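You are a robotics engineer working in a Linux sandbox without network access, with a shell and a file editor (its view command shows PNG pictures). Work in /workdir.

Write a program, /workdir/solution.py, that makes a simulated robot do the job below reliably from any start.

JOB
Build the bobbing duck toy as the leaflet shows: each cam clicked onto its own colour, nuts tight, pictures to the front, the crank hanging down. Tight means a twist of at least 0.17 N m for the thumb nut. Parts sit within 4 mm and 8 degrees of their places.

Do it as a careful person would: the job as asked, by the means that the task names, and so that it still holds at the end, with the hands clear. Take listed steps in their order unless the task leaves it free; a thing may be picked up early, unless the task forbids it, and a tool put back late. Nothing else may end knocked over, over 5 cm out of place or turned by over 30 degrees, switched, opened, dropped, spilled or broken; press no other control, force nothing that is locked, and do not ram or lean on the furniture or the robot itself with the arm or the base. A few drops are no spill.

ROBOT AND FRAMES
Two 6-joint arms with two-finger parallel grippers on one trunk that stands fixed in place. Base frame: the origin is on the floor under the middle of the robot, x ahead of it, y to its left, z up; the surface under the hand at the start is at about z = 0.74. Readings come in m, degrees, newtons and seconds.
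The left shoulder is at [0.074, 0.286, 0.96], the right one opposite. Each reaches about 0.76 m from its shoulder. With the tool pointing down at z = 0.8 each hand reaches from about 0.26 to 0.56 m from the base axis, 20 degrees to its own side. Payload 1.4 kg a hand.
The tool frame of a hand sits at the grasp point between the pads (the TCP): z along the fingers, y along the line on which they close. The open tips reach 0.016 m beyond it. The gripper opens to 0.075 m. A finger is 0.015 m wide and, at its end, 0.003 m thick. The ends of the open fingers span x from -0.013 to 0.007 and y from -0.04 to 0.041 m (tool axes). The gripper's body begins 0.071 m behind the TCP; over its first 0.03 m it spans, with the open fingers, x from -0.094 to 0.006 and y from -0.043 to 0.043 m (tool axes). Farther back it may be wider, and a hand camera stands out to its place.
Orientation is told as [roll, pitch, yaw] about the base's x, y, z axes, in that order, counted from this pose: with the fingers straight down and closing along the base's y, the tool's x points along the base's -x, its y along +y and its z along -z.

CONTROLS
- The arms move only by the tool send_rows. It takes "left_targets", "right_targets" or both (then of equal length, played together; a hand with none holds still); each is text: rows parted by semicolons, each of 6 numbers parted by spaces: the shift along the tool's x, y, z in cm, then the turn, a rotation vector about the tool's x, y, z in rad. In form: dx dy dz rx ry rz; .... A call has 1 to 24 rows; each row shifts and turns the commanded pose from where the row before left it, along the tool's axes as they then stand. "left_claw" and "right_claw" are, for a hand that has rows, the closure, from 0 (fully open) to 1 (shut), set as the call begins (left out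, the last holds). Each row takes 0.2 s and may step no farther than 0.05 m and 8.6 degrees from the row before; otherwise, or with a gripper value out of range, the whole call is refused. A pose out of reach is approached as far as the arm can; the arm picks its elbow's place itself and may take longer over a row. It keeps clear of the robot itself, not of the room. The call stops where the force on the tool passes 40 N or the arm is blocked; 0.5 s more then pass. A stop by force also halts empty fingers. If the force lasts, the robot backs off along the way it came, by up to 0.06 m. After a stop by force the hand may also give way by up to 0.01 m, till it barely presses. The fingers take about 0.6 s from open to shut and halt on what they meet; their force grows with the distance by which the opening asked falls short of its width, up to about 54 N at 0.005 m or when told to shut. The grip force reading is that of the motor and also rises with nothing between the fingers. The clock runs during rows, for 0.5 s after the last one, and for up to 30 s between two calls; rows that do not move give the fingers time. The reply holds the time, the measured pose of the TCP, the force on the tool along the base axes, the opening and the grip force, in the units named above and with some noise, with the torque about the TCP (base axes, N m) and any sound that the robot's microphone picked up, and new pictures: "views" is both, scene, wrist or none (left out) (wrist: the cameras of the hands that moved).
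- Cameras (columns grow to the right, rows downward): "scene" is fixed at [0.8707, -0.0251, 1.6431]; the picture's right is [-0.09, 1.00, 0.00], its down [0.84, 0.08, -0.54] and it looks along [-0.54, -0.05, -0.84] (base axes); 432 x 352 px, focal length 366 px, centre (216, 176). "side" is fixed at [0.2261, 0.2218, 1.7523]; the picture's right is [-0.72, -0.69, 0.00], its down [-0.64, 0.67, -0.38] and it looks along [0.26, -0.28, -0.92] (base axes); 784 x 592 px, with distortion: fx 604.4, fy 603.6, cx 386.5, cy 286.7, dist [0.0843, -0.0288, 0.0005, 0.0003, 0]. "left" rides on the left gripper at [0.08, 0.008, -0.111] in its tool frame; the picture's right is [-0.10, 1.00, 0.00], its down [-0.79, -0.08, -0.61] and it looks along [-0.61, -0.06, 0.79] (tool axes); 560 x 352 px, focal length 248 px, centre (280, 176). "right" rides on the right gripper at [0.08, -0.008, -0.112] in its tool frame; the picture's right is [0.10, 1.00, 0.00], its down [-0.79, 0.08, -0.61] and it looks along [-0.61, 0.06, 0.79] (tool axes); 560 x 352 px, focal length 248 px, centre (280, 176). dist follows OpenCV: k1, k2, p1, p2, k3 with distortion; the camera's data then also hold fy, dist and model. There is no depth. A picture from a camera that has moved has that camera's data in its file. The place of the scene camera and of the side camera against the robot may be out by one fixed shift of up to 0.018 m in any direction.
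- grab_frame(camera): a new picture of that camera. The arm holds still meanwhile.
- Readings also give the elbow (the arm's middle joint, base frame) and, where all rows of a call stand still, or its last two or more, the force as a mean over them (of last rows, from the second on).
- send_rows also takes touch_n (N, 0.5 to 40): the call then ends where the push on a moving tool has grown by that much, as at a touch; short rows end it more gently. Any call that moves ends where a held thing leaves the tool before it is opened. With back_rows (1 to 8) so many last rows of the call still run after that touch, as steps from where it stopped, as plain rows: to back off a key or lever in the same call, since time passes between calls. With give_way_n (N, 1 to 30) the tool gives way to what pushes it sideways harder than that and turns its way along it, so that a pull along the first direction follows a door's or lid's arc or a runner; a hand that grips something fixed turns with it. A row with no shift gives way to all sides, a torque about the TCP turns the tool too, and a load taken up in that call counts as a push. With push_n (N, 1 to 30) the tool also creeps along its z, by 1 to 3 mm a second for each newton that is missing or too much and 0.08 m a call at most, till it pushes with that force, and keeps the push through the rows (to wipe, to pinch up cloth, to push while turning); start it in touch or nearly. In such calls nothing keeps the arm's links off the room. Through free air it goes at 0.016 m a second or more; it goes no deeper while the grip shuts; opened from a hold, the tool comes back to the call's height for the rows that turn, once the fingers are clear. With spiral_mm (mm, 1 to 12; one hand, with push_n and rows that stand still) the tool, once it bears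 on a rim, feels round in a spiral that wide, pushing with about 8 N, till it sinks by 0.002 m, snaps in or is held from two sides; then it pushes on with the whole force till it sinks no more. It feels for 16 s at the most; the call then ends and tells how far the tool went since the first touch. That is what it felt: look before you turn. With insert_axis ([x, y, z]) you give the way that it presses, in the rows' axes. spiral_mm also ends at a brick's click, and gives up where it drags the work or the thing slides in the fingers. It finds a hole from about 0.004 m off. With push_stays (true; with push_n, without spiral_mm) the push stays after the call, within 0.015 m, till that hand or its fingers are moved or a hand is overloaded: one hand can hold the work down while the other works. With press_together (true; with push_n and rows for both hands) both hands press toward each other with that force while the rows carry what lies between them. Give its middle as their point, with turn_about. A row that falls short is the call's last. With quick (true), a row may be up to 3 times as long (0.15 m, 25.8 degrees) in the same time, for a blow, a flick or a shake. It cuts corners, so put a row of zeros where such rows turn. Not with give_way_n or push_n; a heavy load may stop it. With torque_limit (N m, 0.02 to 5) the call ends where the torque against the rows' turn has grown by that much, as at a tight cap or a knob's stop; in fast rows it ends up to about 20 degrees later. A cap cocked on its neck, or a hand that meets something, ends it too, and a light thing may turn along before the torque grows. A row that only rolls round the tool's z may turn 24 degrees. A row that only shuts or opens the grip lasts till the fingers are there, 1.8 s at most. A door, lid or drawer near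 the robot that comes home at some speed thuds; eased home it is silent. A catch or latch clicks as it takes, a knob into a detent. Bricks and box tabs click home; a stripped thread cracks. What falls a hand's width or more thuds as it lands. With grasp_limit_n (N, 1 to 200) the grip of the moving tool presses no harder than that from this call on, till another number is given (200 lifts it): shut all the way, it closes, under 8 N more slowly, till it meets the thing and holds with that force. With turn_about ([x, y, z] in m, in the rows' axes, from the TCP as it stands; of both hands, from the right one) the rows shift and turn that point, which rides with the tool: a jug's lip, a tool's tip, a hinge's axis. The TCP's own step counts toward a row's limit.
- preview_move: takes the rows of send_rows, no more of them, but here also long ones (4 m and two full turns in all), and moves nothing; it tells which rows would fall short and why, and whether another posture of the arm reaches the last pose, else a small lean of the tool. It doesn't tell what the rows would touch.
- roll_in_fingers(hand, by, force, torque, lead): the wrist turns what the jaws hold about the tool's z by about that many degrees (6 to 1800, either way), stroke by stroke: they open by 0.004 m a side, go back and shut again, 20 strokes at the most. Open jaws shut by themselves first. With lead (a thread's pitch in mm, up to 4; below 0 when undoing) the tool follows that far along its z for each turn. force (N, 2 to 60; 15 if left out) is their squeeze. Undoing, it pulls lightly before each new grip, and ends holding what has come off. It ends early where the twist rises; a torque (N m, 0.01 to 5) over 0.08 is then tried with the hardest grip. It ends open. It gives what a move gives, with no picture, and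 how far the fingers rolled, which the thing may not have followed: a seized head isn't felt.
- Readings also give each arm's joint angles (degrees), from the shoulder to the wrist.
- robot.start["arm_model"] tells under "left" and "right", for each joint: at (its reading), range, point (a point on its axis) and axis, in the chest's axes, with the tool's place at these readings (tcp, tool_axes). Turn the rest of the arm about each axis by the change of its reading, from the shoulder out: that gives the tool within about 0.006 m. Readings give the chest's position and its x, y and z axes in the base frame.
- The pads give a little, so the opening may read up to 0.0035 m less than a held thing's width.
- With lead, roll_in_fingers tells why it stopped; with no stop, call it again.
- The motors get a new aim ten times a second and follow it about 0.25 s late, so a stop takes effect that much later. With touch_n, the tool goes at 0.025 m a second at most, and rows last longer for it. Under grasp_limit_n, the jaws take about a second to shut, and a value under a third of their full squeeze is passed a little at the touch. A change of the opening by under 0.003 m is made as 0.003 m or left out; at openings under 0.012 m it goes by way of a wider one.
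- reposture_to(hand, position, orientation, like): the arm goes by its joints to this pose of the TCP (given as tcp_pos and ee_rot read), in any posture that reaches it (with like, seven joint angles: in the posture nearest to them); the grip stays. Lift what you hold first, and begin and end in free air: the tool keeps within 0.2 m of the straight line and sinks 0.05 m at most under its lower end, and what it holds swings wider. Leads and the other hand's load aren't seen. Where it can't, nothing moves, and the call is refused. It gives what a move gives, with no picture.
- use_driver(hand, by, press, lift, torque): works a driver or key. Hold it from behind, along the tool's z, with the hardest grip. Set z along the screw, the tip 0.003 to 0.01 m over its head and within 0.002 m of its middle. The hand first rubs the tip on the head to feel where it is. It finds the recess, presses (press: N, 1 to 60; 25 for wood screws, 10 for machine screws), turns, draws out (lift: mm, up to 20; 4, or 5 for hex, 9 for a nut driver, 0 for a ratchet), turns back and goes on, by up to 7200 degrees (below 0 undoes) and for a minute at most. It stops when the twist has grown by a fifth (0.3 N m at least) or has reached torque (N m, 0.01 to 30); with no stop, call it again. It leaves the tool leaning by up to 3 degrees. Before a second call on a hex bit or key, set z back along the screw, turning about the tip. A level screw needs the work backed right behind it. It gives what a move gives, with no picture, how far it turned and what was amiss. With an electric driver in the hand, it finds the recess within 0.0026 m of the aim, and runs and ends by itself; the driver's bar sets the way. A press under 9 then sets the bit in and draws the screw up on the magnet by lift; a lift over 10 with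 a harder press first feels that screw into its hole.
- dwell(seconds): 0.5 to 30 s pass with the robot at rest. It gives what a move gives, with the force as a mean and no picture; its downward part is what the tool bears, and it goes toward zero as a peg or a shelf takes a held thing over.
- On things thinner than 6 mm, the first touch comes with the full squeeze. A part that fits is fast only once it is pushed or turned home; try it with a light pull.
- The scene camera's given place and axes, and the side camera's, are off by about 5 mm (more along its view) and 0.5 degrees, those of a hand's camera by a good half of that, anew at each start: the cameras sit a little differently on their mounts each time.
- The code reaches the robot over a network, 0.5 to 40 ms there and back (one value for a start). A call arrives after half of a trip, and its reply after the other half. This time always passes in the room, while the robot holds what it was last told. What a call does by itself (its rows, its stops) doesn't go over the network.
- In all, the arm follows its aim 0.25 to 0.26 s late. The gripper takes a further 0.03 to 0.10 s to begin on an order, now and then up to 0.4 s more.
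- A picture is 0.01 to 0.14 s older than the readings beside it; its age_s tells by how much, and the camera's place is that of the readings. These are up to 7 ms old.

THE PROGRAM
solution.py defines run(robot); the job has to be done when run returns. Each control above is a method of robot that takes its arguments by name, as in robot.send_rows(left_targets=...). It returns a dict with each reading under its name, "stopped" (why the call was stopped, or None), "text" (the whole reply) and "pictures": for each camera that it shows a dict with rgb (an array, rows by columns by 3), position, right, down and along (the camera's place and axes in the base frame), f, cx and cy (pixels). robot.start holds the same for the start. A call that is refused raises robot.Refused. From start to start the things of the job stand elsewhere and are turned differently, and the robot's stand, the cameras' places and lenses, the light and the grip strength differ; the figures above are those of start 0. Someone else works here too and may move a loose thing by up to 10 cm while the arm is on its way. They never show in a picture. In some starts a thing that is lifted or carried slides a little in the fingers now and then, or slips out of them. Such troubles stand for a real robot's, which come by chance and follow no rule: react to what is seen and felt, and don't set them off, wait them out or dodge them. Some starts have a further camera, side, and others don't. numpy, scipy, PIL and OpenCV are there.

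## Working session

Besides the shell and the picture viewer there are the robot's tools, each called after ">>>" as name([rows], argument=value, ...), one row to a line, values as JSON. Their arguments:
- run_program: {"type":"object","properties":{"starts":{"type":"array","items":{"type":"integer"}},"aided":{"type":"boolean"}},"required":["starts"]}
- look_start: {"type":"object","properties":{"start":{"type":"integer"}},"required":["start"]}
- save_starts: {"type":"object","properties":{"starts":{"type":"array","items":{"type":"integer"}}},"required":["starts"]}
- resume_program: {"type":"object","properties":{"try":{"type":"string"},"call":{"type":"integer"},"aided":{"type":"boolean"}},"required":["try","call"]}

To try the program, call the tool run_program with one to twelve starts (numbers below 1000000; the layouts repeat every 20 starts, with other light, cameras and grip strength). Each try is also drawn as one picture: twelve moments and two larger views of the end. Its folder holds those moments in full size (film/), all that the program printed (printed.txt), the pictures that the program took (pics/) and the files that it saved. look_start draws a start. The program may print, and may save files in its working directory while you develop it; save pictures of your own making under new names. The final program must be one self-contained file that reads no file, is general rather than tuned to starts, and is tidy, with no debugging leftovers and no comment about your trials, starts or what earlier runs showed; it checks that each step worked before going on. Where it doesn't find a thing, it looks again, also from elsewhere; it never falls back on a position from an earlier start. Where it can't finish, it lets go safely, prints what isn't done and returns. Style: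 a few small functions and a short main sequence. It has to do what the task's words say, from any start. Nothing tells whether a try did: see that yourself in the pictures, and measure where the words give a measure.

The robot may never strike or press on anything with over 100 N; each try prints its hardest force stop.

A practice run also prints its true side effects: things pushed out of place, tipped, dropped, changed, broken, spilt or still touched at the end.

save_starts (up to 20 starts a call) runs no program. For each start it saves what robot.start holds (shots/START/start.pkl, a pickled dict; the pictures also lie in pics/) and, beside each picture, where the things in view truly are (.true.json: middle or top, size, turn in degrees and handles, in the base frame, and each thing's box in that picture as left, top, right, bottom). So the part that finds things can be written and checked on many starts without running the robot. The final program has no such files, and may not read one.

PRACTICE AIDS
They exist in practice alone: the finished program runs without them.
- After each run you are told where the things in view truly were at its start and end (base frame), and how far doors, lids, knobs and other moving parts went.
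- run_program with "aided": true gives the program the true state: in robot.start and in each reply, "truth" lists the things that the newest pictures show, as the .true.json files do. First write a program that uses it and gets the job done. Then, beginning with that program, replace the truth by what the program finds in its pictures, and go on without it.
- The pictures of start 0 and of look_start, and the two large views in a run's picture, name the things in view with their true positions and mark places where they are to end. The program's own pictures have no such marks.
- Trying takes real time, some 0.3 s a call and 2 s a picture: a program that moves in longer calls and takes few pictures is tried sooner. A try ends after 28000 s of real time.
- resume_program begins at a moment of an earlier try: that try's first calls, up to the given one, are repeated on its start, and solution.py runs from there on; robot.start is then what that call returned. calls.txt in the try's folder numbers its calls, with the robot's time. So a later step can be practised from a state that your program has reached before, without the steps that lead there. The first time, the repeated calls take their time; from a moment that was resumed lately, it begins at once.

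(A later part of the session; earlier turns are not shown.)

```bash
cd /workdir && cat src/00_head* src/10_geometry* src/20_model*
```

```text
"""Builds the bobbing duck toy.

Lengths are in millimetres and poses are 4 x 4 matrices. The kit frame has its
origin on the mat under the middle of the toy, x away from the robot, y to the
left and z up.
"""
import contextlib
import functools
import itertools

import cv2
import numpy as np
from scipy.linalg import block_diag
from scipy.optimize import lsq_linear
from scipy.spatial import cKDTree
from scipy.spatial.transform import Rotation
# ------------------------------------------------------------------ geometry

X, Y, Z = np.eye(3)
inverse = np.linalg.inv


def pose(position=(0, 0, 0), rotation=np.eye(3)):
    matrix = np.eye(4)
    matrix[:3, :3], matrix[:3, 3] = rotation, position
    return matrix


def turn(axis, degrees):
    return Rotation.from_rotvec(np.multiply(axis, np.radians(degrees))).as_matrix()


def rotvec(rotation):
    return Rotation.from_matrix(rotation[:3, :3]).as_rotvec()


def apply(matrix, points):
    return np.asarray(points, float) @ matrix[:3, :3].T + matrix[:3, 3]


def nudged(matrix, step):
    """The pose after a shift and a turn (six numbers) along its own axes."""
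    return matrix @ pose(step[:3], Rotation.from_rotvec(step[3:]).as_matrix())


def difference(start, end):
    """The six numbers that nudge one pose into another."""
    relative = inverse(start) @ end
    return np.r_[relative[:3, 3], rotvec(relative)]


def shifted(matrix, shift):
    return pose(shift) @ matrix


def tilted(point, degrees):
    return pose(point, turn(Y, degrees)) @ pose(np.negative(point))


def rectangle(u, v, width, height):
    return [(u + a * width / 2, v + b * height / 2) for a, b in ((-1, -1), (1, -1), (1, 1), (-1, 1))]


def arc(u, v, radii, first, last, count):
    angles = np.radians(np.linspace(first, last, count))
    return [tuple(point) for point in np.c_[np.cos(angles), np.sin(angles)] * radii + (u, v)]


def circle(u, v, radius, sides=20):
    return arc(u, v, radius, 0, 360, sides + 1)[:-1]


def mirrored(half):
    """An outline from its half with positive first coordinates."""
    return list(half) + [(-u, v) for u, v in half[::-1] if u > 1e-6]


def wound(outline, sense):
    outline = np.array(outline, float)
    u, v = outline.T
    return outline if sense * (u @ np.roll(v, -1) - v @ np.roll(u, -1)) > 0 else outline[::-1]


class Shape:
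    """A body made of lofts: corners, flat faces and the edges between them."""

    def __init__(self):
        self.corners = np.zeros((0, 3))
        self.edges = np.zeros((0, 4), int)
        self.normals = np.zeros((0, 3))
        self.loops, self.paints = [], []

    def add_face(self, loops, normal, paint):
        self.loops.append(loops)
        self.normals = np.vstack([self.normals, normal / np.linalg.norm(normal)])
        self.paints.append(paint)
        return len(self.loops) - 1

    def add_walls(self, rings, caps, paint):
        """Joins rings of as many corners each, from one cap to the other."""
        count = len(rings[0])
        numbers = len(self.corners) + np.arange(count * len(rings)).reshape(-1, count)
        self.corners = np.vstack([self.corners, *rings])
        self.loops[caps[0]].append(numbers[0])
        self.loops[caps[1]].append(numbers[-1])
        below = np.full(count, caps[0])
        for lower, upper in zip(numbers, numbers[1:]):
            loops = np.c_[lower, np.roll(lower, -1), np.roll(upper, -1), upper]
            a, b, c, d = self.corners[loops.T]
            walls = np.array([self.add_face([loop], normal, paint) for loop, normal in zip(loops, np.cross(c - a, d - b))])
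            self.edges = np.r_[self.edges, np.c_[loops[:, :2], walls, below], np.c_[loops[:, 1:3], walls, np.roll(walls, -1)]]
            below = walls
        self.edges = np.r_[self.edges, np.c_[loops[:, 2:], below, np.full(count, caps[1])]]

    def loft(self, axes, sections, paint, holes=(), ends=None):
        """Adds outlines that are drawn in two axes, each at its level along the third."""
        frame = np.eye(3)[["xyz".index(name) for name in axes]]
        caps = [self.add_face([], sign * frame[2], end) for sign, end in zip((-1, 1), ends or (paint, paint))]

        def ring(level, outline, sense):
            return np.c_[wound(outline, sense * np.linalg.det(frame)), np.full(len(outline), level)] @ frame

        self.add_walls([ring(level, outline, 1) for level, outline in sections], caps, paint)
        for hole in holes:
            self.add_walls([ring(sections[end][0], hole, -1) for end in (0, -1)], caps, "hole")
        return self

    def prism(self, axes, outline, low, high, paint, holes=(), ends=None):
        return self.loft(axes, [(low, outline), (high, outline)], paint, holes, ends)

    def box(self, x, y, length_x, length_y, low, high, paint, holes=(), ends=None):
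        return self.prism("xyz", rectangle(x, y, length_x, length_y), low, high, paint, holes, ends)

    def cloud(self, spacing):
        """Points all over the four-cornered faces."""
        points = [self.corners]
        for loop in (loops[0] for loops in self.loops if len(loops[0]) == 4):
            a, b, c, d = self.corners[loop]
            lengths = np.linalg.norm([[b - a, c - d], [d - a, c - b]], axis=2).max(1)
            s, t = (grid.reshape(-1, 1) for grid in np.meshgrid(*(np.linspace(0, 1, int(n / spacing) + 2) for n in lengths)))
            points.append((a + (b - a) * s) * (1 - t) + (d + (c - d) * s) * t)
        points = np.concatenate(points)
        return points[np.unique(np.round(points / spacing * 2), axis=0, return_index=True)[1]]


@functools.lru_cache(maxsize=None)
def cloud_of(shape):
    return shape.cloud(4)
# ----------------------------------------------------------------- the things

MAT_HEIGHT, TABLE_TOP = 749.0, -3
MAT_X, MAT_Y = (-180, 160), (-380, 380)
GRID_LINES = np.array([((x, MAT_Y[0], 0), (x, MAT_Y[1], 0)) for x in range(-170, 160, 20)]
                      + [((MAT_X[0], y, 0), (MAT_X[1], y, 0)) for y in range(-370, 380, 20)], float).swapaxes(0, 1)
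STUDS = ((16, 80), (16, -80))
SEATS = {"red": 45, "green": 0, "blue": -45}
CAMS = {"red": ((17.9, 17.9), 6.0, 14.4), "green": ((22.0, 15.9), 0.0, 12.3), "blue": ((18.9, 18.9), -5.0, 15.5)}
BASE_TOP, AXLE, DECK_BOTTOM, DECK_TOP, STUD_TOP = 18.0, 54.0, 88.0, 104.0, 118.0
RACK_TOP, TAB, ROD_LENGTH, SOCKET, THREAD, NUT_WIDTH = 15.0, 13.0, 78.0, 12.5, 6.0, 25.0
CARDS = ("wave", "bulrush", "frog")
QUARTER = pose(rotation=turn(Z, 90))
FINGER_SECTIONS = ((-71, -90, 3, 24.5), (-60, -89, 3, 24.5), (-49.8, -65.2, 2, 23.8), (-40, -51.2, 1.7, 20),
                   (-26, -40.4, 1.4, 14.05), (-10.4, -28.1, 0.8, 7.55), (3, -16.3, 0, 5.2), (16, -4.3, 0, 2.8))
FULL_OPENING, PAD = 75.1, np.array([0.0, 0.0, 9.0])


def finger_shape(side):
    return Shape().loft("xyz", [(z, [(x, side * y) for x, y in ((heel, inner), (6.1, inner), (6.1, outer), (heel, outer))])
                                for z, heel, inner, outer in FINGER_SECTIONS], "finger")


FINGERS = {side: finger_shape(side) for side in (1, -1)}
PALM = Shape().box(-44, 0, 100, 86, -101, -71, "finger").box(-44, 0, 60, 60, -150, -101, "finger")
WRIST = Shape().box(-44, 0, 90, 90, -260, -150, "finger").box(28, 0, 84, 24, -130, -118, "finger")
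WRIST.box(89, 0, 38, 48, -140, -101, "finger")


SHELF_FRONT, SHELF_TOP = 160.0, 895.0


def shelf_shape():
    """The robot's own stand, in the base frame."""
    shape = Shape().box(0, 0, 2 * SHELF_FRONT, 1100, 0, SHELF_TOP, "finger")
    for y in (300, -300):
        shape.prism("xyz", circle(60, y, 65), 895, 1030, "finger")
    return shape


def racks_shape():
    shape = Shape().box(125, 270, 26, 190, 0, RACK_TOP, "wood").box(125, -270, 26, 170, 0, RACK_TOP, "wood")
    for x in (-80, -10, 55):
        shape.box(x, 270, 22, 190, 0, RACK_TOP, "wood")
    fork = np.add(mirrored([(16, 0), (16, 46), (5.4, 46), (5.4, 35)]), (120, 0))
    for y in (115, -85):
        shape.prism("xzy", fork, y - 4.5, y + 4.5, "wood")
    return shape


def base_shape():
    shape = Shape().box(5, 0, 80, 250, 0, BASE_TOP, "wood", [rectangle(0, y, 41, 9.3) for y in (100, -100)])
    slots = [rectangle(-48, y, 4.5, length) for y, length in ((0, 23), (72, 14), (-72, 14))]
    shape.box(-48.5, 0, 27, 250, 0, BASE_TOP, "wood", slots, ("wood", "grass"))
    for stud in STUDS:
        shape.prism("xyz", circle(*stud, 2.9, 12), BASE_TOP, STUD_TOP, "steel")
    return shape


def cheek_shape():
    half = [(20, -TAB), (20, 0), (29, 0), (29, 70), (8.3, 70), (5.35, 66), (5.35, 31)]
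    return Shape().prism("xzy", mirrored(half), -4.5, 4.5, "wood")


def shaft_shape():
    shape = Shape()
    for low, high in ((-94.7, -50.6), (-39.4, -5.6), (5.6, 39.4), (50.6, 94.7)):
        shape.prism("xzy", circle(0, 0, 6.9), low, high, "wood")
    for colour, y in SEATS.items():
        shape.prism("xzy", rectangle(0, 0, 10, 10), y - 5.6, y + 5.6, colour)
    shape.prism("xzy", circle(0, 0, 5), 94.7, 110, "wood").prism("xzy", circle(0, 0, 5), -110, -94.7, "wood")
    shape.prism("xzy", arc(0, 0, 7.9, 0, 180, 9) + arc(0, -22, 7.9, 180, 360, 9), -117, -110, "wood")
    return shape.prism("xzy", circle(0, -22, 6.7), -141, -117, "red")


def cam_shape(colour):
    radii, middle, foot = CAMS[colour]
    rim = arc(0, middle, radii, -np.degrees(np.arcsin(foot / radii[1])), 90, 12)
    slot = [(5.25, 5.1), (5.25, middle - foot + 2), (6.5, middle - foot)]
    return Shape().prism("xzy", mirrored(slot + rim), -5, 5, colour)


def deck_shape():
    holes = [circle(*stud, 3.65, 12) for stud in STUDS] + [rectangle(0, y, 11, 11) for y in SEATS.values()]
    holes += [rectangle(19, 0, 4.6, 51.2), rectangle(-19, 0, 4.6, 37.3)]
    return Shape().box(0, 0, 58, 224, 0, DECK_TOP - DECK_BOTTOM, "wood", holes, ("wood", "pond"))


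def nut_shape():
    shape = Shape().prism("xyz", circle(0, 0, 6.5, 12), 0, 4, "olive")
    return shape.prism("xyz", circle(0, 0, 12.85, 12), 4, 14, "olive", [circle(0, 0, 3.1, 12)], ("olive", "brass"))


def card_shape(half, tab, paint):
    outline = mirrored([(tab / 2, -TAB), (tab / 2, 0)] + half)
    return Shape().prism("yzx", outline, -2, 2, "card", ends=(paint, "card"))


def wave_shape(length, height, teeth, tab, paint):
    crest = [(length / 2 * (1 - i / teeth), height - 5 * (i % 2)) for i in range(teeth + 1)]
    return card_shape([(length / 2, 0)] + crest, tab, paint)


def frog_shape():
    half = [(20, 0), (22.8, 3.5), (20.5, 6.5), (15.5, 7.8), (16.6, 13), (15.8, 19), (13, 24)]
    return card_shape(half + arc(8, 27.3, 5.3, -10, 160, 6) + [(0, 28.3)], 22, "leaf")


def bulrush_shape():
    side = [(13, 0), (15, 32), (11.3, 32), (12.6, 41)] + arc(10, 48.5, (3.9, 9), -30, 210, 7) + [(7, 41), (5.7, 32)]
    return card_shape(side + [(2.9, 32), (2.9, 55)] + arc(0, 62.5, (3.9, 9), -20, 90, 4), 13, "leaf")


def rod_shape():
    return Shape().box(0, 0, 10, 10, 0, ROD_LENGTH, "oak")


def duck_shape():
    breast = [(11, 0), (14.5, 3.5), (15.8, 8.5), (14.7, 13), (11.5, 16.5), (14.3, 18.8), (16, 21.4)]
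    head = [(20.5, 22), (22.5, 23.6), (20.5, 25.2)] + arc(8.3, 24.4, 8.2, 10, 215, 10)
    back = [(-4, 18.8), (-11, 16.3), (-18.6, 21.7), (-15.3, 6.5), (-13.8, 3), (-11, 0)]
    return Shape().prism("yzx", breast + head + back, -8.5, 8.5, "yellow")


class Body:
    """A thing in the room; its pose is None as long as it has not been found."""

    def __init__(self, name, shape, place=None):
        self.name, self.shape, self.pose, self.goal = name, shape, place, np.eye(4)


class Part(Body):
    """A part of the toy: what it sits on, its place on the base, how far it slides in, and where it can be held.

    A grip is a point, a closing direction and a width. A makeshift grip only serves to stand the part up.
    """

    def __init__(self, name, shape, parent, goal, depth, grips, turns=1, rack=None, makeshift=()):
        super().__init__(name, shape, rack)
        self.kind = name.split()[-1]
        self.parent, self.goal, self.depth, self.rack = parent, pose(goal), depth, rack
        self.grips, self.makeshift = grips, list(makeshift)
        self.symmetries = [pose(rotation=turn(Z, 360 * i / turns)) for i in range(turns)]
        self.mounted, self.last_seen = False, None
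        self.turned, self.tight = 0.0, False

    def lose(self):
        self.last_seen, self.pose, self.mounted = self.pose[:3, 3], None, False

    def homes(self):
        """The poses that are right for the part, on what it sits on."""
        return [inverse(self.parent.goal) @ self.goal @ symmetry for symmetry in self.symmetries]


def frame_parts(base):
    cheek_grips = [((0, 0, z), X, 58) for z in (58, 45)] + [((x, 0, 58), Y, 9) for x in (17, -17)]
    cheeks = [Part(f"{side} cheek", cheek_shape(), base, (0, 100 * sign, BASE_TOP), TAB, cheek_grips, 2,
                   pose((125, 270 + 50 * sign, RACK_TOP)) @ QUARTER) for side, sign in (("right", -1), ("left", 1))]
    shaft_grips = [((0, y, 0), turn(Y, lean) @ X, 13.8) for lean in (0, -15, 15, -30, -45) for y in (-22, 22)]
    shaft = Part("crank shaft", shaft_shape(), base, (0, 0, AXLE), 39, shaft_grips, 1, pose((120, 15, 40)))
    cams = []
    for colour, y in reversed(SEATS.items()):
        radii, middle, foot = CAMS[colour]
        grips = [((0, side, middle), X, 2 * radii[0]) for side in (0, 3, -3)]
        askew = [((0, 3 * side, middle), way, 2 * np.hypot(*(radii * way[::2])))
                 for side in (1, -1) for way in (turn(Y, 35) @ X, turn(Y, -35) @ X)]
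        cams.append(Part(f"{colour} cam", cam_shape(colour), shaft, (0, y, AXLE), 5 + foot - middle, grips, 2, makeshift=askew))
    deck = Part("pond deck", deck_shape(), base, (0, 0, DECK_BOTTOM), STUD_TOP - DECK_BOTTOM, [((0, 0, 10), X, 58)], 1,
                pose((-135, 0, 0)))
    nut_grips = [((0, 0, 10), turn(Z, 15 + 30 * i) @ X, NUT_WIDTH) for i in range(6)]
    nuts = [Part(f"{side} nut", nut_shape(), base, (*stud, DECK_TOP), STUD_TOP - DECK_TOP, nut_grips, 12)
            for side, stud in zip(("left", "right"), STUDS)]
    return [*cheeks, shaft, *cams, deck, *nuts], deck


def scenery_parts(base, deck):
    waves = [Part(f"{paint} wave", wave_shape(length, height, teeth, tab, paint), deck, (x, 0, DECK_TOP), TAB,
                  [((0, 0, height - 7), X, 4)], 1, pose((rack, 290, RACK_TOP)))
             for paint, x, rack, length, height, teeth, tab in (("teal", -19, -10, 150, 19, 7, 36), ("navy", 19, 55, 112, 30, 5, 50))]
    rods, ducks = [], []
    for (colour, y), rack in zip(SEATS.items(), (-210, -270, -330)):
        foot = AXLE + CAMS[colour][1] + CAMS[colour][0][1]
        grips = [((0, 0, ROD_LENGTH - 12), axis, 10) for axis in (X, Y)]
        rods.append(Part(f"{colour} cam's rod", rod_shape(), deck, (0, y, foot), DECK_TOP - foot, grips, 4, pose((125, rack, 1))))
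        ducks.append(Part(f"{colour} cam's duck", duck_shape(), rods[-1], (0, y, foot + ROD_LENGTH - SOCKET), SOCKET,
                          [((0, 0, 12), X, 17)], makeshift=[((x, 0, 8), turn(X, 12) @ Y, 31) for x in (3, -3)]))
    rushes = [Part(f"{side} bulrush", bulrush_shape(), base, (-48, 72 * sign, BASE_TOP), TAB, [((0, 0, 63), X, 4)], 1,
                   pose((-80, 270 + 65 * sign, RACK_TOP))) for side, sign in (("right", -1), ("left", 1))]
    grips = [((0, y, z), X, 4) for y, z in ((0, 24), (8, 28), (-8, 28))]
    frog = Part("card frog", frog_shape(), base, (-48, 0, BASE_TOP), TAB, grips, 1, pose((-80, 270, RACK_TOP)))
    return [*waves, *rods, *ducks, *rushes, frog]


def kit_parts(base):
    """The parts in the order of the leaflet."""
    frame, deck = frame_parts(base)
    return frame + scenery_parts(base, deck)
```

```bash
cd /workdir && cat src/60_bench* src/65_plans*
```

```text
# --------------------------------------------------------------------- bench

ON_THE_MAT = covariance((1.5, 1.5, 0.1), (0.05, 0.05, 0.6))
RESTING = covariance((1.5, 1.5, 0.1), (0.25, 0.25, 3))
DISTURBED = covariance((5, 5, 1.5), (4, 4, 10))
HELD = covariance((0.5, 0.15, 0.5), (0.4, 0.8, 0.4))
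ROLLED = covariance(0, (0, 1.5, 0))
SLIPPED = covariance((3, 0.3, 3), (0.7, 8, 0.7))
SLACK = {"deck": covariance((0.6, 0.6, 0.1), (0.05, 0.2, 0.3)), "nut": covariance((0.5, 0.5, 1.5), (1, 1, 5)),
         "rod": about(pose(28 * Z), covariance(0.3, 2))}
LOST = covariance(8, (3.5, 3.5, 2))


def greenness(rgb):
    rgb = np.asarray(rgb, np.float32)
    return np.clip(np.log((rgb[..., 1] + 10) / (rgb[..., 0] + 10)) / 0.2, -1, 1)


def upper_hull(heights):
    """The lowest curve that bends only downwards and lies over all the heights."""
    index = np.arange(len(heights))
    hull = np.array(heights, float)
    for i, j in itertools.combinations(index, 2):
        hull[i:j + 1] = np.maximum(hull[i:j + 1], np.interp(index[i:j + 1], (i, j), (heights[i], heights[j])))
    return hull


class Bench:
    """The two hands and what is known of the things before them."""

    def __init__(self, robot):
        self.calibration = Calibration()
        self.hands = [Hand(robot, side, self.calibration) for side in SIDE]
        self.mat = Body("mat", Shape().box(np.mean(MAT_X), 0, np.ptp(MAT_X), np.ptp(MAT_Y), TABLE_TOP, 0, "mat"), np.eye(4))
        self.racks = Body("racks", racks_shape(), np.eye(4))
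        self.leaflet = Body("leaflet", Shape().box(300, 0, 180, 500, 0, 80, "card").box(315, 0, 150, 500, 80, 320, "card"), np.eye(4))
        self.base = Body("base", base_shape(), np.eye(4))
        self.parts = kit_parts(self.base)

    def bodies(self):
        return [self.mat, self.racks, self.base] + [part for part in self.parts if part.pose is not None]

    def relief(self, *without):
        shelf = Body("shelf", shelf_shape(), inverse(self.calibration.kit))
        return Relief([body for body in self.bodies() + [self.leaflet, shelf] if body not in without])

    def mounted(self):
        return [part for part in self.parts if part.mounted]

    def holder(self, part):
        return next((hand for hand in self.hands if hand.held is part), None)

    def riders(self, body):
        return [rider for part in self.mounted() if part.parent is body for rider in (part, *self.riders(part))]

    def move(self, body, place):
        change = place @ inverse(body.pose)
        for mover in (body, *self.riders(body)):
            mover.pose = change @ mover.pose

    def shaft_angle(self, shaft):
        return np.degrees(rotvec(inverse(self.base.pose) @ shaft.pose)[1])

    def turn_shaft(self, shaft, degrees):
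        self.move(shaft, pose(shaft.pose[:3, 3], self.base.pose[:3, :3] @ turn(Y, degrees)))

    # Looking

    def photo(self, hand):
        hand.send([hand.aim], views="wrist")
        return Photo(hand.reply["pictures"][hand.side], hand.tool() @ hand.mount)

    def fit_mount(self, hand, photo):
        """Finds from the fingers in a photo how the camera sits on the hand."""
        gripper = hand.bodies()
        before, guess = photo.pose, Guess(photo, hand.mount_spread)
        if View(photo, self.bodies() + gripper).fit([guess], gripper[1:], 0.6, 3):
            hand.mount, hand.mount_spread = hand.mount @ inverse(before) @ photo.pose, guess.doubt * 4
        photo.pose = hand.tool() @ hand.mount

    def orient(self, hand, photo, lost=False):
        """Finds from a photo where the hand and the toy are, searching ever more widely."""
        gripper = hand.bodies()
        view = View(photo, self.bodies() + gripper)
        riders = [photo, *gripper[1:]] + ([hand.held] if hand.held else [])
        near = self.calibration.tool_spread(hand.side, hand.joints)
        far = about(pose(hand.tool()[2, 3] * Z), LOST)
        for tool_spread, base_spread, tries in ((near, ON_THE_MAT, 2), (near, 100 * ON_THE_MAT, 4), (far, ON_THE_MAT, 12))[2 * lost:]:
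            tool = Guess(gripper[0], tool_spread, riders)
            if view.fit([tool, Guess(self.base, base_spread, self.mounted())], [self.mat, self.racks, self.base], 0.72, tries):
                self.calibration.update(hand.side, hand.joints, gripper[0].pose, tool.doubt)
                return view
        raise Trouble(f"the {hand.side} camera does not make out the kit")

    def look(self, hand):
        view = self.orient(hand, self.photo(hand))
        if hand.held:
            self.check_grasp(hand, view)
        return view

    def check_grasp(self, hand, view):
        """Finds the held part between the fingers, where it may have slid."""
        part, pads, before = hand.held, hand.first_grasp @ pose(PAD), hand.grasp
        part.pose = hand.tool() @ inverse(hand.first_grasp)
        guess = Guess(part, about(pads, HELD) + ROLLED * (part.kind in ("cam", "shaft")))
        if not view.fit([guess], [part], 0.6) or guess.surprise() > 6:
            part.pose = hand.tool() @ inverse(hand.first_grasp)
            if not view.fit([Guess(part, about(pads, SLIPPED))], [part], 0.6, 8) and likeness(view.drawing, part) < 0.7:
                self.find_grasp(hand, view)
            hand.first_grasp = inverse(part.pose) @ hand.tool()
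        hand.grasp = inverse(part.pose) @ hand.tool()
        shift, angle = np.linalg.norm(difference(before @ pose(PAD), hand.grasp @ pose(PAD)).reshape(2, 3), axis=1)
        if shift > 4 or np.degrees(angle) > 6:
            raise Trouble(f"the {part.name} has slid in the fingers")

    def find_grasp(self, hand, view):
        """Finds a part that has swung round between the pads."""
        part, best = hand.held, (0, None)
        for angle in range(0, 360, 15):
            grasp = hand.first_grasp @ tilted(PAD, angle)
            part.pose = hand.tool() @ inverse(grasp)
            if view.fit([Guess(part, about(grasp @ pose(PAD), 2 * SLIPPED))], [part], 0.55, 2):
                best = max(best, (view.share(part) + 0.3 * likeness(view.drawing, part), part.pose), key=lambda pair: pair[0])
        if best[0] < 0.75:
            raise Trouble(f"the {part.name} is not seen between the fingers")
        part.pose = best[1]

    def confirm(self, view, part, *spreads):
        """Fits a part to a view; false if it is not about where it was thought to be."""
        for spread in spreads or (level(part, RESTING), level(part, DISTURBED)):
            guess = Guess(part, spread, self.riders(part))
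            before = guess.state()
            if view.fit([guess], [part], 0.6, 3) and likeness(view.drawing, part) > 0.4:
                return True
            guess.restore(before)
        return False

    def centre(self, part):
        self.move(part, part.parent.pose @ part.homes()[0])

    def find_in_play(self, view, part):
        """Finds a mounted part within its play about where it belongs."""
        before = part.pose
        self.centre(part)
        if not view.fit([Guess(part, SLACK[part.kind], self.riders(part))], [part], 0.55, 3):
            self.move(part, before)

    def find_turn(self, view, shaft):
        """Finds how far the shaft has turned in its bearings, by the edges that turn with it."""
        angles, scores = np.arange(-42, 43, 3), []
        for angle in angles:
            self.turn_shaft(shaft, angle)
            view.redraw()
            sets = [Edges(view.drawing, body, 1, 1.5) for body in (shaft, *self.riders(shaft))]
            response = np.concatenate([edges.response[np.abs(edges.slopes(shaft.pose)[:, 4]) > 3, 2] for edges in sets])
            scores.append((response / (response + 15) - 0.3).sum() - abs(angle) / 20)
        weights = np.exp((scores - np.max(scores)) / 1.5) * (np.abs(angles - angles[np.argmax(scores)]) < 7)
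        angle = np.average(angles, weights=weights)
        self.turn_shaft(shaft, angle)
        return angle

    def find_shaft(self, view, shaft):
        self.confirm(view, shaft, covariance((0.4, 0.8, 0.1), (0.05, 5, 0.2)))
        self.find_turn(view, shaft)
        self.confirm(view, shaft, covariance((0.3, 0.6, 0.1), (0.05, 2, 0.2)))

    def search(self, view, part):
        """Looks all over a view for a part; what lay where it was thought to be is forgotten if it is found."""
        before = part.pose
        view.bodies = [body for body in view.bodies if body is not part]
        view.redraw()
        candidates = [place for matches in sightings(view.drawing, part.shape) for _, place in matches]
        view.bodies.append(part)
        best = 0, before
        for part.pose in candidates:
            if view.fit([Guess(part, level(part, 4 * RESTING))], [part], 0.65) and likeness(view.drawing, part) > 0.5:
                best = max(best, (view.share(part) + 0.05 * (part.pose[2, 2] > 0.9), part.pose), key=lambda pair: pair[0])
        part.pose = best[1]
        view.bodies = [body for body in view.bodies if body.pose is not None]
        view.redraw()
        return best[0] > 0

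    def match_mat(self, hand, photo):
        """Moves a photo's pose over the table to where the green of the mat matches best."""
        cell = 4
        spots = np.moveaxis(np.mgrid[-400:400:cell, -600:600:cell, 0:1], 0, -1)[:, :, 0]
        pixels = photo.project(spots)
        seen = (apply(inverse(photo.pose), spots)[..., 2] > NEAR) & (np.abs(pixels - photo.centre) < photo.centre).all(-1)
        ground = greenness(photo.colours(pixels)) * seen * (Drawing(photo, hand.bodies()).face_at(pixels) == 0)
        plan = np.full(MAP_SIZE, -1, np.float32)
        for _, outline, paint in upward_faces(self.bodies()):
            cv2.fillPoly(plan, [outline], float(greenness(PAINTS[paint])), shift=4)
        plan = plan[::cell, ::cell]
        plan[np.abs(spots[..., 0] + 10) > 200] = plan[np.abs(spots[..., 1]) > 430] = 0
        padded = np.pad(ground.astype(np.float32), 60)
        matches = []
        for yaw in range(-30, 31, 2):
            turned = cv2.warpAffine(plan, cv2.getRotationMatrix2D((150, 100), yaw, 1), plan.shape[::-1])
            _, score, _, (j, i) = cv2.minMaxLoc(cv2.matchTemplate(padded, turned, cv2.TM_CCORR))
            matches.append((score, (i - 60) * cell, (j - 60) * cell, yaw))
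        _, x, y, yaw = max(matches)
        return pose((x, y, 0), turn(Z, yaw))

    def find_kit(self, hand):
        """Finds the kit in this hand's camera, from one place after another."""
        for x, y in ((320, 150), (300, 60), (340, 250), (280, 200)):
            place = pose((x, y * SIDE[hand.side], 950), turn(Y, -8) @ POINTING_DOWN)
            hand.follow(joint_steps(hand.joints, joints_for(hand.side, place)))
            photo = self.photo(hand)
            self.fit_mount(hand, photo)
            tool = inverse(self.match_mat(hand, photo)) @ hand.tool()
            self.calibration.update(hand.side, hand.joints, tool, self.calibration.tool_spread(hand.side, hand.joints) * 0.9)
            photo.pose = hand.tool() @ hand.mount
            with contextlib.suppress(Trouble):
                return self.orient(hand, photo, lost=True)
        raise Trouble("the kit was not found")

    # Moving

    def way_out(self, hand, tool, relief):
        """The nearest pose with room all round, along a straight way that never gets tighter."""
        points = apply(tool, hand.cloud())
        first = relief.clearance(points)
        best, shift = (first, 0), np.zeros(3)
        for direction in WAYS_OUT:
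            room = first
            for distance in range(5, 200, 5):
                cost = distance * (1 if direction is Z else 1.6)
                before, room = room, relief.clearance(points + distance * direction)
                if (ROOMY, -cost) <= best or room < before or hand.leeway(shifted(tool, distance * direction)) < -1:
                    break
                if (room, -cost) > best:
                    best, shift = (room, -cost), distance * direction
        return shifted(tool, shift)

    def way_over(self, hand, start, end, relief):
        """Joint angles that lead up from the start, over everything in between, and down to the end."""
        route = [start] + joint_steps(start, end, 1.5)
        lifts = np.zeros(len(route))
        for _ in range(6):
            path = [raised(hand.side, joints, lift) for joints, lift in zip(route, lifts)]
            short = [relief.shortfall(apply(self.calibration.tool(hand.side, joints), hand.cloud()), ROOMY) for joints in path]
            if max(short) < 1:
                break
            lifts = upper_hull(lifts + np.maximum(short, 0))
        rise, sink = ([raised(hand.side, route[k], lift) for lift in np.arange(0, lifts[k], 15)] for k in (0, -1))
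        return rise + path + sink[::-1], (len(rise), len(rise) + len(path) - 1)

    def travel(self, hand, joints, relief):
        """Moves out of where the hand is, and over everything to the joint angles."""
        out = self.way_out(hand, hand.tool(), relief)
        leaving = [hand.joints] + [hand.joints_at(tool) for tool in between(hand.tool(), out, 8)]
        path, corners = self.way_over(hand, leaving[-1], joints, relief)
        corners = [len(leaving) + i for i in (0, *corners)]
        hand.sag = hand.sag / 2
        if not hand.follow(thinned(hand.side, leaving + path, corners)):
            raise Trouble(f"the {hand.side} arm was stopped: {hand.reply['stopped'] or 'out of reach'}")

    def come_near(self, hand, target):
        """Brings a hand to the nearest roomy place by a target, and tells where that lies from the target."""
        for other in self.hands:
            if other is not hand:
                self.park(other)
        relief = self.relief(hand.held)
        roomy = self.way_out(hand, target, relief)
        self.travel(hand, hand.joints_at(roomy), relief)
        return (roomy - target)[:3, 3]

    def park(self, hand):
        rest = joints_for(hand.side, pose((300, 420 * SIDE[hand.side], 990), turn(Y, -10) @ POINTING_DOWN))
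        if np.abs(hand.joints - rest).max() > 0.1:
            self.travel(hand, rest, self.relief(hand.held))
# --------------------------------------------------------------------- plans

PARTING = 5.0
ANGLES = range(0, 360, 10)


def opening_for(width):
    return min(width + 14, 66)


class Place:
    """Where a part is to be put: a pose that rides on a body, and how far the part slides in there."""

    def __init__(self, body, offset, depth, merit=1.0):
        self.body, self.offset, self.depth, self.merit = body, offset, depth, merit

    def pose(self, height=0.0, aside=(0, 0)):
        return self.body.pose @ pose((*aside, height)) @ self.offset

    def height(self, part):
        return (inverse(self.body.pose) @ part.pose)[2, 3] - self.offset[2, 3]


def goals(part):
    """Where a part is let go: cards before the toy are only set in, leaning away from it, and nuts on their thread."""
    if part.kind in ("bulrush", "frog"):
        return [Place(part.parent, part.goal @ pose(height * Z) @ tilted(-TAB * Z, -lean), TAB - height, merit)
                for height, lean, merit in ((6, 3, 1.0), (8, 7, 0.8), (10, 10, 0.5))]
    short = THREAD * (part.kind == "nut")
    return [Place(part.parent, shifted(home, short * Z), part.depth - short) for home in part.homes()]


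class Plan:
    """One way to carry a part: the hand, its pose on the part as it shuts and as it holds, and the place."""

    def __init__(self, hand, approach, grasp, width, opening, place):
        self.hand, self.approach, self.grasp, self.place = hand, approach, grasp, place
        self.width, self.opening = width, opening


def rings(part, grips):
    """For each grip and either way round: a grasp to turn about its closing line, width, opening, cost and merit."""
    for (rank, (point, closing, width)), sign in itertools.product(enumerate(grips + part.makeshift), (1, -1)):
        across = sign * np.array(closing, float)
        along = (across * across[2] - Z) / np.linalg.norm(across * across[2] - Z)
        pads = pose(point, np.c_[np.cross(across, along), across, along])
        x, y, z = apply(inverse(pads), cloud_of(part.shape)).T
        opening = opening_for(max(width, 2 * np.abs(y[np.hypot(x, z) < 25]).max()))
        yield pads @ pose(-PAD), width, opening, 2 * min(rank, 3) * (part.kind != "nut"), 1 if rank < len(grips) else 0.3


class Planner:
    """Rates all the ways in which either hand can hold a part, and finds a way for it to its goal."""

    def __init__(self, bench, part, grips=None):
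        self.bench, self.part, self.holder = bench, part, bench.holder(part)
        self.surroundings = bench.relief(part, bench.mat)
        grasps = [(grasp @ tilted(PAD, angle) @ pose(-shallow * Z), width, opening, cost + 1.5 * shallow, merit)
                  for grasp, width, opening, cost, merit in rings(part, grips or part.grips)
                  for shallow in (0, 3.5) for angle in ANGLES]
        if self.holder:
            width = self.holder.held_width + 1
            merit = min(grasps, key=lambda grasp: abs(grasp[1] - width))[-1]
            grasps[:0] = [(self.holder.grasp @ tilted(PAD, angle), width, opening_for(width), 0, merit) for angle in ANGLES]
        self.grasps, self.widths, self.openings, self.costs, self.merits = (np.array(column) for column in zip(*grasps))

    def rate(self, place, openings, rise, least_room=1, most_lean=63):
        """For each hand and grasp, how much reach and room there is with the part in a pose: from nought to one."""
        tools = place @ self.grasps
        leeway = np.min([[hand.leeway(shifted(tools, lift * Z)) for hand in self.bench.hands] for lift in (0, rise)], axis=0)
        lean = np.degrees(np.arccos(-tools[:, 2, 2].clip(-1, 1)))
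        possible = (leeway > 0) & (lean < most_lean)
        room = np.zeros(possible.shape)
        for i in np.flatnonzero(possible.any(0)):
            points = gripper_cloud(round(openings[i]))
            room[:, i] = self.surroundings.clearance(apply(tools[i], points))
            if room[0, i] >= least_room and (self.bench.calibration.kit @ tools[i])[0, 3] < SHELF_FRONT + 200:
                room[:, i] *= [hand.allowed(tools[i], points) for hand in self.bench.hands]
        rating = 20 + leeway.clip(0, 8) + 7.5 * np.sqrt(room.clip(0, 5) / 5) - 0.06 * lean - self.costs
        return rating / 36 * self.merits * (possible & (room >= least_room))

    def rate_taking(self, place, least_room=1):
        return self.rate(place, self.openings, 25, least_room)

    def rate_putting(self, place):
        if not place.depth:
            return self.rate(place.pose(), self.widths + PARTING, 8, 3)
        rating = self.rate(place.pose(), self.widths + PARTING, place.depth + 8, most_lean=35 if self.part.kind == "cam" else 63)
        for tilt in (-20, -10, 10) if self.part.kind == "cam" else ():
            entering = place.body.pose @ pose(rotation=turn(Y, tilt)) @ pose((place.depth - 10) * Z) @ place.offset
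            rating *= np.where(self.rate(entering, self.widths, 15) > 0, 1, 0.6)
        return rating * place.merit * (self.merits == 1)

    def rate_dropping(self, place):
        """As for putting, but a stout part may also be let go leaning by one step of the grasps' angles."""
        ratings = self.rate_putting(place).reshape(2, -1, len(ANGLES))
        leaning = np.maximum(np.roll(ratings, 1, 2), np.roll(ratings, -1, 2)) * 0.5 * (self.part.kind in ("cam", "duck"))
        return np.maximum(ratings, leaning).reshape(2, -1)

    def leaning(self, place, hand, i):
        """A place on the mat, leaning as far as a grasp needs it to."""
        ratings = self.rate_putting(place)[hand]
        near = i - i % len(ANGLES) + (i + np.array([0, 1, -1])) % len(ANGLES)
        offset = place.offset @ self.grasps[near[np.argmax(ratings[near] * (1, 0.5, 0.5))]] @ inverse(self.grasps[i])
        return Place(place.body, shifted(offset, -apply(offset, self.part.shape.corners)[:, 2].min() * Z), 0)

    def stops(self):
        """The places where the part could be put down to take it anew: upright, or as it lies."""
        rests = resting_poses(self.part.shape)
        likest = {np.argmax([rest[2, :3] @ up for rest in rests]) for up in (Z, self.part.pose[2, :3])}
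        for spot, rest, yaw in itertools.product(self.surroundings.free_spots(), likest, range(0, 360, 30)):
            place = Place(self.bench.mat, pose((*spot, 0), turn(Z, yaw)) @ rests[rest], 0)
            if self.surroundings.clearance(apply(place.pose(), cloud_of(self.part.shape)) * (1, 1, 0) + 14 * Z) >= ROOMY:
                yield place

    def plan(self):
        """The first move of the shortest way to the goal."""
        skews = [tilted((33, 0, 3), degrees) for degrees in ((0, 3, 6, 9) if self.part.kind == "deck" else (0,))]
        starts = np.array([self.rate_taking(self.part.pose @ skew) * 0.85 ** i for i, skew in enumerate(skews)])
        if self.holder:
            starts[:] = 0
            starts[0, self.bench.hands.index(self.holder), 0] = 1
        start = starts.max(0)
        ends = [(place, self.rate_putting(place)) for place in goals(self.part)]
        stops = None
        for _ in range(4):
            ratings = np.array([start * rating for _, rating in ends])
            if ratings.max() > 0:
                end, hand, i = np.unravel_index(ratings.argmax(), ratings.shape)
                approach = skews[starts[:, hand, i].argmax()] @ self.grasps[i]
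                place = ends[end][0] if stops is None else self.leaning(ends[end][0], hand, i)
                return Plan(self.bench.hands[hand], approach, self.grasps[i], self.widths[i], self.openings[i], place)
            if stops is None:
                stops = [(place, self.rate_taking(place.pose(), 3), self.rate_dropping(place)) for place in self.stops()]
            if not stops:
                break
            onward = np.max([rating for _, rating in ends], axis=0)
            ends = [(place, putting * (taking * onward).max()) for place, taking, putting in stops]
        raise Trouble(f"no way was found to carry the {self.part.name}")
```

```bash
cd /workdir && cat src/70_handling* src/75_fastening* src/90_main*
```

```text
# ------------------------------------------------------------------ handling

HOVER, HOME = 2.5, 1.8
PECKS = [turn(Z, angle)[:2, 0] * radius for radius, angles in (
    (0, (0, 0, 0)), (0.8, (90, 270, 0, 180)), (0, (0, 0)), (1.5, (45, 225, 135, 315)), (2.2, (90, 270, 0, 180))) for angle in angles]
ENTRIES = {"shaft": 8, "cam": 6.5}
PUSHES = {"cam": (3, 6), "nut": (4,), "cheek": (8, 15, 22), "duck": (4, 8, 15), **dict.fromkeys(CARDS, (2,))}


def approach(bench, hand, target, watch, gap):
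    """Comes to within a gap of a target, which may shift with each look."""
    way = bench.come_near(hand, target())
    length = np.linalg.norm(way)
    watch(bench.look(hand))
    hand.settle(shifted(target(), way), within=2.5, tries=3)
    for left in [length / 2] * int(length > 50) + [min(gap, length)]:
        hand.line(shifted(target(), way * left / max(length, 1)), 8)
        watch(bench.look(hand))


def close_in(hand, target):
    """Settles the open fingers round something that they are to grip."""
    hand.settle(target, within=1.1, tries=3)
    if np.linalg.norm(hand.miss(target, PAD)[0]) > 3.5:
        raise Trouble(f"the {hand.side} hand did not get to its grip")


def take(bench, part, plan):
    hand = plan.hand

    def watch(view):
        if not bench.confirm(view, part):
            if not bench.search(view, part):
                part.lose()
            raise Trouble(f"the {part.name} is not where it was")

    hand.set_opening(plan.opening)
    approach(bench, hand, lambda: part.pose @ plan.approach, watch, 5)
    hand.line(part.pose @ plan.approach, 3)
    close_in(hand, part.pose @ plan.approach)
    hand.set_opening(0)
    if not max(plan.width - 4.5, 0.3) < hand.width < plan.width + 2:
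        hand.set_opening(plan.opening)
        raise Trouble(f"the {part.name} was missed")
    hand.hold(part, plan.grasp)
    hand.heard = ""
    part.mounted = False
    hand.line(shifted(hand.tool(), 22 * Z), 5)


def press(hand, place, force, rocking=(0, 0, 0)):
    """Pushes the held part on its way into a place, and tells how far it still has to go."""
    part, tip = hand.held, inverse(hand.grasp)[:3, 3]
    way = -place.body.pose[:3, 2]
    target = shifted(nudged(part.pose, np.r_[0, 0, 0, np.radians(rocking)]), way * np.clip(place.height(part), 0, 8))
    hand.push(target @ hand.grasp, force * way, tip)
    return place.height(part)


def within_reach(hand, place, relief):
    """Whether the hand has reach and room to lower its part into a place."""
    tools = [place.pose(height) @ hand.grasp for height in (place.depth + HOVER, max(place.depth - 12, 0))]
    return all(hand.leeway(tool) > 0 and relief.clearance(apply(tool, gripper_cloud(round(hand.width)))) > 0 for tool in tools)


def tilted_seat(bench, hand, place):
    """A cam's seat as the cam comes at it: tilted, so that one foot finds the side of the seat first."""
    relief, angle = bench.relief(hand.held), bench.shaft_angle(place.body)
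    tilts = np.array([10, -10, -16, 16, 22, 28]) * (-1 if angle > -8 else 1)
    for tilt in (*tilts, -angle):
        offset = pose(rotation=turn(Y, tilt)) @ pose(-(0.5 * np.sign(tilt) + 0.087 * tilt) * X)
        seat = Place(Body("seat", None, place.body.pose @ offset), place.offset, place.depth)
        if within_reach(hand, seat, relief):
            break
    return seat


def hook_on(bench, hand, seat, place, aside):
    """Lowers a tilted cam until both feet are past the top of its seat, and rights it as far as the hand can."""
    hand.line(seat.pose(place.depth - 9.4, aside) @ hand.grasp, 0.8)
    if seat.height(hand.held) > place.depth - 4:
        return False
    relief = bench.relief(hand.held)
    for angle in np.linspace(bench.shaft_angle(place.body), bench.shaft_angle(seat.body), 5):
        bench.turn_shaft(place.body, angle)
        if within_reach(hand, place, relief):
            break
    hand.line(place.pose(place.depth - 12.4, aside) @ hand.grasp, 1.2)
    return True


def slide_in(hand, place, aside):
    """Lowers the held part from over its place, and pushes it home if it has entered."""
    part = hand.held
    entered = max(place.depth - ENTRIES.get(part.kind, 2.5), HOME)
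    if place.height(part) > entered:
        hand.line(place.pose(entered - 3, aside) @ hand.grasp, 3)
    if place.height(part) > entered and press(hand, place, 2) > entered:
        return False
    height, before = place.height(part), np.inf
    while height > HOME and before - height > 4:
        hand.line(place.pose(max(height - 14, -3), aside) @ hand.grasp, 3)
        height, before = place.height(part), height
    for force in PUSHES.get(part.kind, (4, 8)):
        for rocking in ((0, 0, 0), (0, 1.5, 0), (0, -1.5, 0), (1.5, 0, 0), (-1.5, 0, 0)):
            if press(hand, place, force, rocking) < HOME:
                return True
    return part.kind in CARDS and place.height(part) < place.depth - 4


def put(bench, hand, place):
    """Brings the held part to a place and into it, feeling round for the way in."""
    onto_shaft = hand.held.kind == "cam" and place.depth > 0

    def watch(view):
        if onto_shaft:
            bench.find_shaft(view, place.body)
        elif isinstance(place.body, Part):
            bench.find_in_play(view, place.body)

    def entry():
        return tilted_seat(bench, hand, place) if onto_shaft else place

    def over(aside=(0, 0)):
        return entry().pose(place.depth + HOVER + 0.6 * onto_shaft, aside) @ hand.grasp

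    approach(bench, hand, over, watch, 1)
    for peck in PECKS:
        aside = peck * ((0.2, 0.6) if onto_shaft else 1)
        hand.settle(over(aside), inverse(hand.grasp)[:3, 3])
        if (not onto_shaft or hook_on(bench, hand, entry(), place, aside)) and slide_in(hand, place, aside):
            return
        hand.line(shifted(hand.tool(), hand.held.pose[:3, 2] * (place.depth + HOVER + 1.5 - place.height(hand.held))), 3)
        watch(bench.look(hand))
    raise Trouble(f"the {hand.held.name} does not go in")


def let_go(bench, hand):
    """Opens the fingers and draws back."""
    hand.relax()
    hand.held = None
    hand.set_opening(hand.width + 1 + PARTING)
    hand.line(bench.way_out(hand, hand.tool(), bench.relief()), 6)
# ----------------------------------------------------------------- fastening

SNUG, TIGHT = 0.2, 0.34
FREE_RUN = 360 * (THREAD - 1)


def snap_on(bench, hand, place):
    """Turns the crank down by the held cam, and presses the cam until it clicks."""
    cam = hand.held
    bench.turn_shaft(place.body, 0)
    hand.line(place.pose(min(place.height(cam), 0)) @ hand.grasp, 3)
    for force in (14, 19, 24, 29, 34):
        if "snap" not in hand.heard:
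            press(hand, place, force)
    if "snap" not in hand.heard:
        hand.line(place.pose(place.depth + 6) @ hand.grasp, 3)
        if place.height(cam) > 3:
            raise Trouble(f"the {cam.name} did not click")
    hand.grasp = inverse(place.pose()) @ hand.tool()


def straighten(bench, hand, place):
    """Stands a rod upright and square in its hole by the duck that sits on it."""
    bench.centre(place.body)
    hand.line(place.pose(place.height(hand.held) - 1) @ hand.grasp, 2)


def on_thread(bench, nut):
    return bench.base.pose @ nut.goal @ pose(max(THREAD - nut.turned / 360, 0) * Z)


def on_nut(bench, nut, heading):
    """The hand's pose on a nut: it leans so that the wrist stays over the stud."""
    return on_thread(bench, nut) @ pose(11 * Z, turn(Z, heading) @ turn(Y, -15) @ POINTING_DOWN) @ pose(-PAD)


def sweep(bench, hand, nut):
    """A long clockwise run of headings through which a hand can turn a nut, from one pair of flats to another."""
    for leeway in (5, 3, 1):
        runs = itertools.groupby(range(270, -270, -5), lambda heading: hand.leeway(on_nut(bench, nut, heading)) > leeway)
        longest = max((list(headings) for reached, headings in runs if reached), key=len, default=[0])
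        if len(longest) > 24:
            break
    return longest[:(len(longest) - 1) // 6 * 6 + 1]


def stroke(bench, hand, nut, headings):
    """Turns the gripped nut, in ever shorter steps as it comes down; true once it is tight."""
    stiff = 0
    while headings:
        count = 1 if stiff else 3 if nut.turned > FREE_RUN else 14
        steps, headings = headings[:count], headings[count:]
        nut.turned += 5 * len(steps)
        hand.follow([hand.joints_at(on_nut(bench, nut, heading)) for heading in steps], 7 if count > 3 else 14)
        stiff = (stiff + 1) * (hand.twist > SNUG)
        if hand.twist > TIGHT + 0.06 * (stiff < 2) or stiff > 6:
            return True
    return False


def tighten(bench, nut):
    """Runs a nut down its stud, stroke by stroke, until it is tight. Bearing down keeps the base from turning."""
    hand = max(bench.hands, key=lambda hand: len(sweep(bench, hand, nut)) * (2 + SIDE[hand.side] * np.sign(nut.goal[1, 3])))
    first, *headings = sweep(bench, hand, nut)
    if not headings:
        raise Trouble(f"the {nut.name} is out of reach")
    hand.set_opening(opening_for(NUT_WIDTH))
    approach(bench, hand, lambda: on_nut(bench, nut, first), lambda view: None, 5)
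    for _ in range(round(1.5 * 360 * THREAD / 5 / len(headings))):
        close_in(hand, on_nut(bench, nut, first))
        hand.set_opening(0)
        gripped = abs(hand.width - NUT_WIDTH) < 4
        nut.tight = gripped and stroke(bench, hand, nut, headings)
        nut.pose = on_thread(bench, nut)
        hand.relax()
        hand.set_opening(opening_for(NUT_WIDTH))
        if nut.tight or not gripped:
            break
        hand.follow([hand.joints_at(on_nut(bench, nut, heading)) for heading in [first, *headings][-4::-3]], quick=True)
        bench.look(hand)
    hand.line(bench.way_out(hand, hand.tool(), bench.relief()), 6)
    if not nut.tight:
        raise Trouble(f"the {nut.name} is not tight")


def hang_crank(bench, shaft):
    """Looks at the crank, and centres its handle between the fingers until it hangs straight down."""
    for _ in range(4):
        planner = Planner(bench, shaft, [((0, -135, -22), X, 30)])
        hanging = bench.base.pose @ shaft.goal
        ratings = planner.rate_taking(hanging)
        side, i = np.unravel_index(ratings.argmax(), ratings.shape)
        if ratings.max() == 0:
            break
        hand, grasp = bench.hands[side], planner.grasps[i]
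        hand.set_opening(opening_for(planner.widths[i]))
        bench.come_near(hand, hanging @ grasp)
        bench.find_shaft(bench.look(hand), shaft)
        if abs(bench.shaft_angle(shaft)) < 3.5:
            return
        hand.line(pose(shaft.pose[:3, 3], bench.base.pose[:3, :3]) @ grasp, 4)
        hand.settle(pose(shaft.pose[:3, 3], bench.base.pose[:3, :3]) @ grasp, within=0.6)
        for opening in (30, 21, 13):
            hand.set_opening(opening)
        bench.turn_shaft(shaft, 0)
        let_go(bench, hand)
    raise Trouble("the crank does not hang straight down")
# ------------------------------------------------------------- main sequence

SURVEY = [(x, side * y, 0) for side in (-1, 1)
          for x, y in ((-140, 270), (-50, 270), (-140, 170), (-140, 340), (-60, 350), (0, 120), (-100, 20), (10, 0), (60, 270))]
SETTLED = covariance((0.7, 0.7, 1), (2, 2, 1))
FAILURES = (Trouble, np.linalg.LinAlgError)


def views(bench, points, headings=(0,), leans=(5, 25), offset=(50, 0, 130)):
    """Views of one point after another, each by the nearer hand that reaches over it."""
    for point, heading in itertools.product(points, headings):
        across = apply(bench.calibration.kit, point)[1]
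        for lean, hand in itertools.product(leans, sorted(bench.hands, key=lambda hand: -SIDE[hand.side] * across)):
            tool = pose(point, turn(Z, heading) @ turn(Y, -lean)) @ pose(offset, POINTING_DOWN)
            if hand.leeway(tool) > 0 and hand.allowed(tool, hand.cloud()) and not hand.held:
                bench.come_near(hand, tool)
                yield bench.look(hand)
                break


def close_views(bench, part):
    """Views of a part from the front, and from either side of that."""
    return views(bench, [apply(part.pose, cloud_of(part.shape).mean(0))], (0, 40, -40), (25, 10, 40), (10, 0, 90))


def find(bench, parts):
    """Looks for parts where they were last seen, and then all over the mat."""
    hints = [part.last_seen * (1, 1, 0) for part in parts if part.last_seen is not None]
    for view in itertools.chain(views(bench, hints, (0, 60, -60)), views(bench, SURVEY)):
        for part in sorted(parts, key=lambda part: part.kind == "nut"):
            if part.pose is None:
                bench.search(view, part)
        if all(part.pose is not None for part in parts):
            return True
    return False


def is_home(bench, part):
    """Whether a part sits in its place; its pose is then told by the symmetry that is turned least."""
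    parent = part.parent.pose if part.kind == "cam" else bench.base.pose @ part.parent.goal
    middle = pose(cloud_of(part.shape).mean(0))
    home = parent @ part.homes()[0] @ pose(THREAD * Z * (part.kind == "nut"))
    part.pose = min((part.pose @ symmetry for symmetry in part.symmetries), key=lambda place: np.linalg.norm(difference(home, place)[3:]))
    miss = difference(home @ middle, part.pose @ middle) if part.kind != "shaft" else difference(home, part.pose) * (1, 1, 1, 1, 0, 1)
    return np.linalg.norm(miss[:3]) < 3.5 and np.degrees(np.linalg.norm(miss[3:6 - (part.kind == "nut")])) < 7


def inspect(bench, hand, part, place):
    """Looks at a part that was let go, if need be from other sides."""
    spread = level(part, 2 * RESTING) if place.body is bench.mat else SLACK.get(part.kind, SETTLED)
    part.mounted = place.body is not bench.mat
    if not part.mounted:
        part.pose = settled(part.shape, part.pose)
    for view in itertools.chain([] if part.kind == "wave" else [bench.look(hand)], close_views(bench, part)):
        if part.kind == "cam" and part.mounted:
            bench.find_shaft(view, part.parent)
        if bench.confirm(view, part, spread, level(part, DISTURBED)):
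            part.mounted = part.mounted and is_home(bench, part)
            return
    part.lose()


def carry(bench, part):
    """Moves a part into its place, or to a spot from which it can be taken there."""
    if part.pose is None and not find(bench, [part]):
        raise Trouble(f"the {part.name} was not found")
    plan = Planner(bench, part).plan()
    hand, place = plan.hand, plan.place
    if not hand.held:
        take(bench, part, plan)
    put(bench, hand, place)
    if part.kind == "cam" and place.depth:
        snap_on(bench, hand, place)
    elif part.kind == "duck" and place.depth:
        straighten(bench, hand, place)
    let_go(bench, hand)
    inspect(bench, hand, part, place)


def persevere(robot, step, done, tries):
    """Repeats a step, each time from what is known by then, until it is done."""
    for _ in range(tries):
        try:
            step()
        except (*FAILURES, robot.Refused) as trouble:
            print(f"Trying again: {trouble}.")
        else:
            if done():
                return True
    return False


def get_bearings(bench):
    left, right = bench.hands
    for hand, other in ((left, right), (right, left)):
        bench.park(other)
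        bench.find_kit(hand)
    find(bench, [part for part in bench.parts if part.pose is None])


def clear_hands(bench):
    for hand in bench.hands:
        if hand.held:
            set_down(bench, hand)
        bench.park(hand)


def set_down(bench, hand):
    """Lowers what a hand holds onto a free spot of the mat, however it hangs, and lets it go."""
    part, relief = hand.held, bench.relief(hand.held)
    points = apply(hand.tool(), hand.cloud())
    shifts = [np.r_[spot, 1] - np.r_[part.pose[:2, 3], points[:, 2].min()] for spot in relief.free_spots()]
    shift = max(shifts, key=lambda shift: (hand.leeway(shifted(hand.tool(), shift)) > 0, relief.clearance(points + shift + 14 * Z)))
    target = shifted(hand.tool(), shift)
    bench.come_near(hand, target)
    hand.line(target, 4, touch_n=8)
    let_go(bench, hand)
    part.lose()


def run(robot):
    bench = Bench(robot)
    shaft = next(part for part in bench.parts if part.kind == "shaft")
    going = persevere(robot, lambda: get_bearings(bench), lambda: True, 3)
    for part in bench.parts:
        going = going and persevere(robot, lambda: carry(bench, part), lambda: part.mounted, 10)
        if part.kind == "nut":
            going = going and persevere(robot, lambda: tighten(bench, part), lambda: part.tight, 3)
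    hanging = going and persevere(robot, lambda: hang_crank(bench, shaft), lambda: True, 2)
    persevere(robot, lambda: clear_hands(bench), lambda: True, 3)
    undone = [part.name for part in bench.parts if not part.mounted or part.kind == "nut" and not part.tight] + ["the hanging crank"] * (not hanging)
    print("Not done: " + ", ".join(undone) if undone else "The toy is built.")
```

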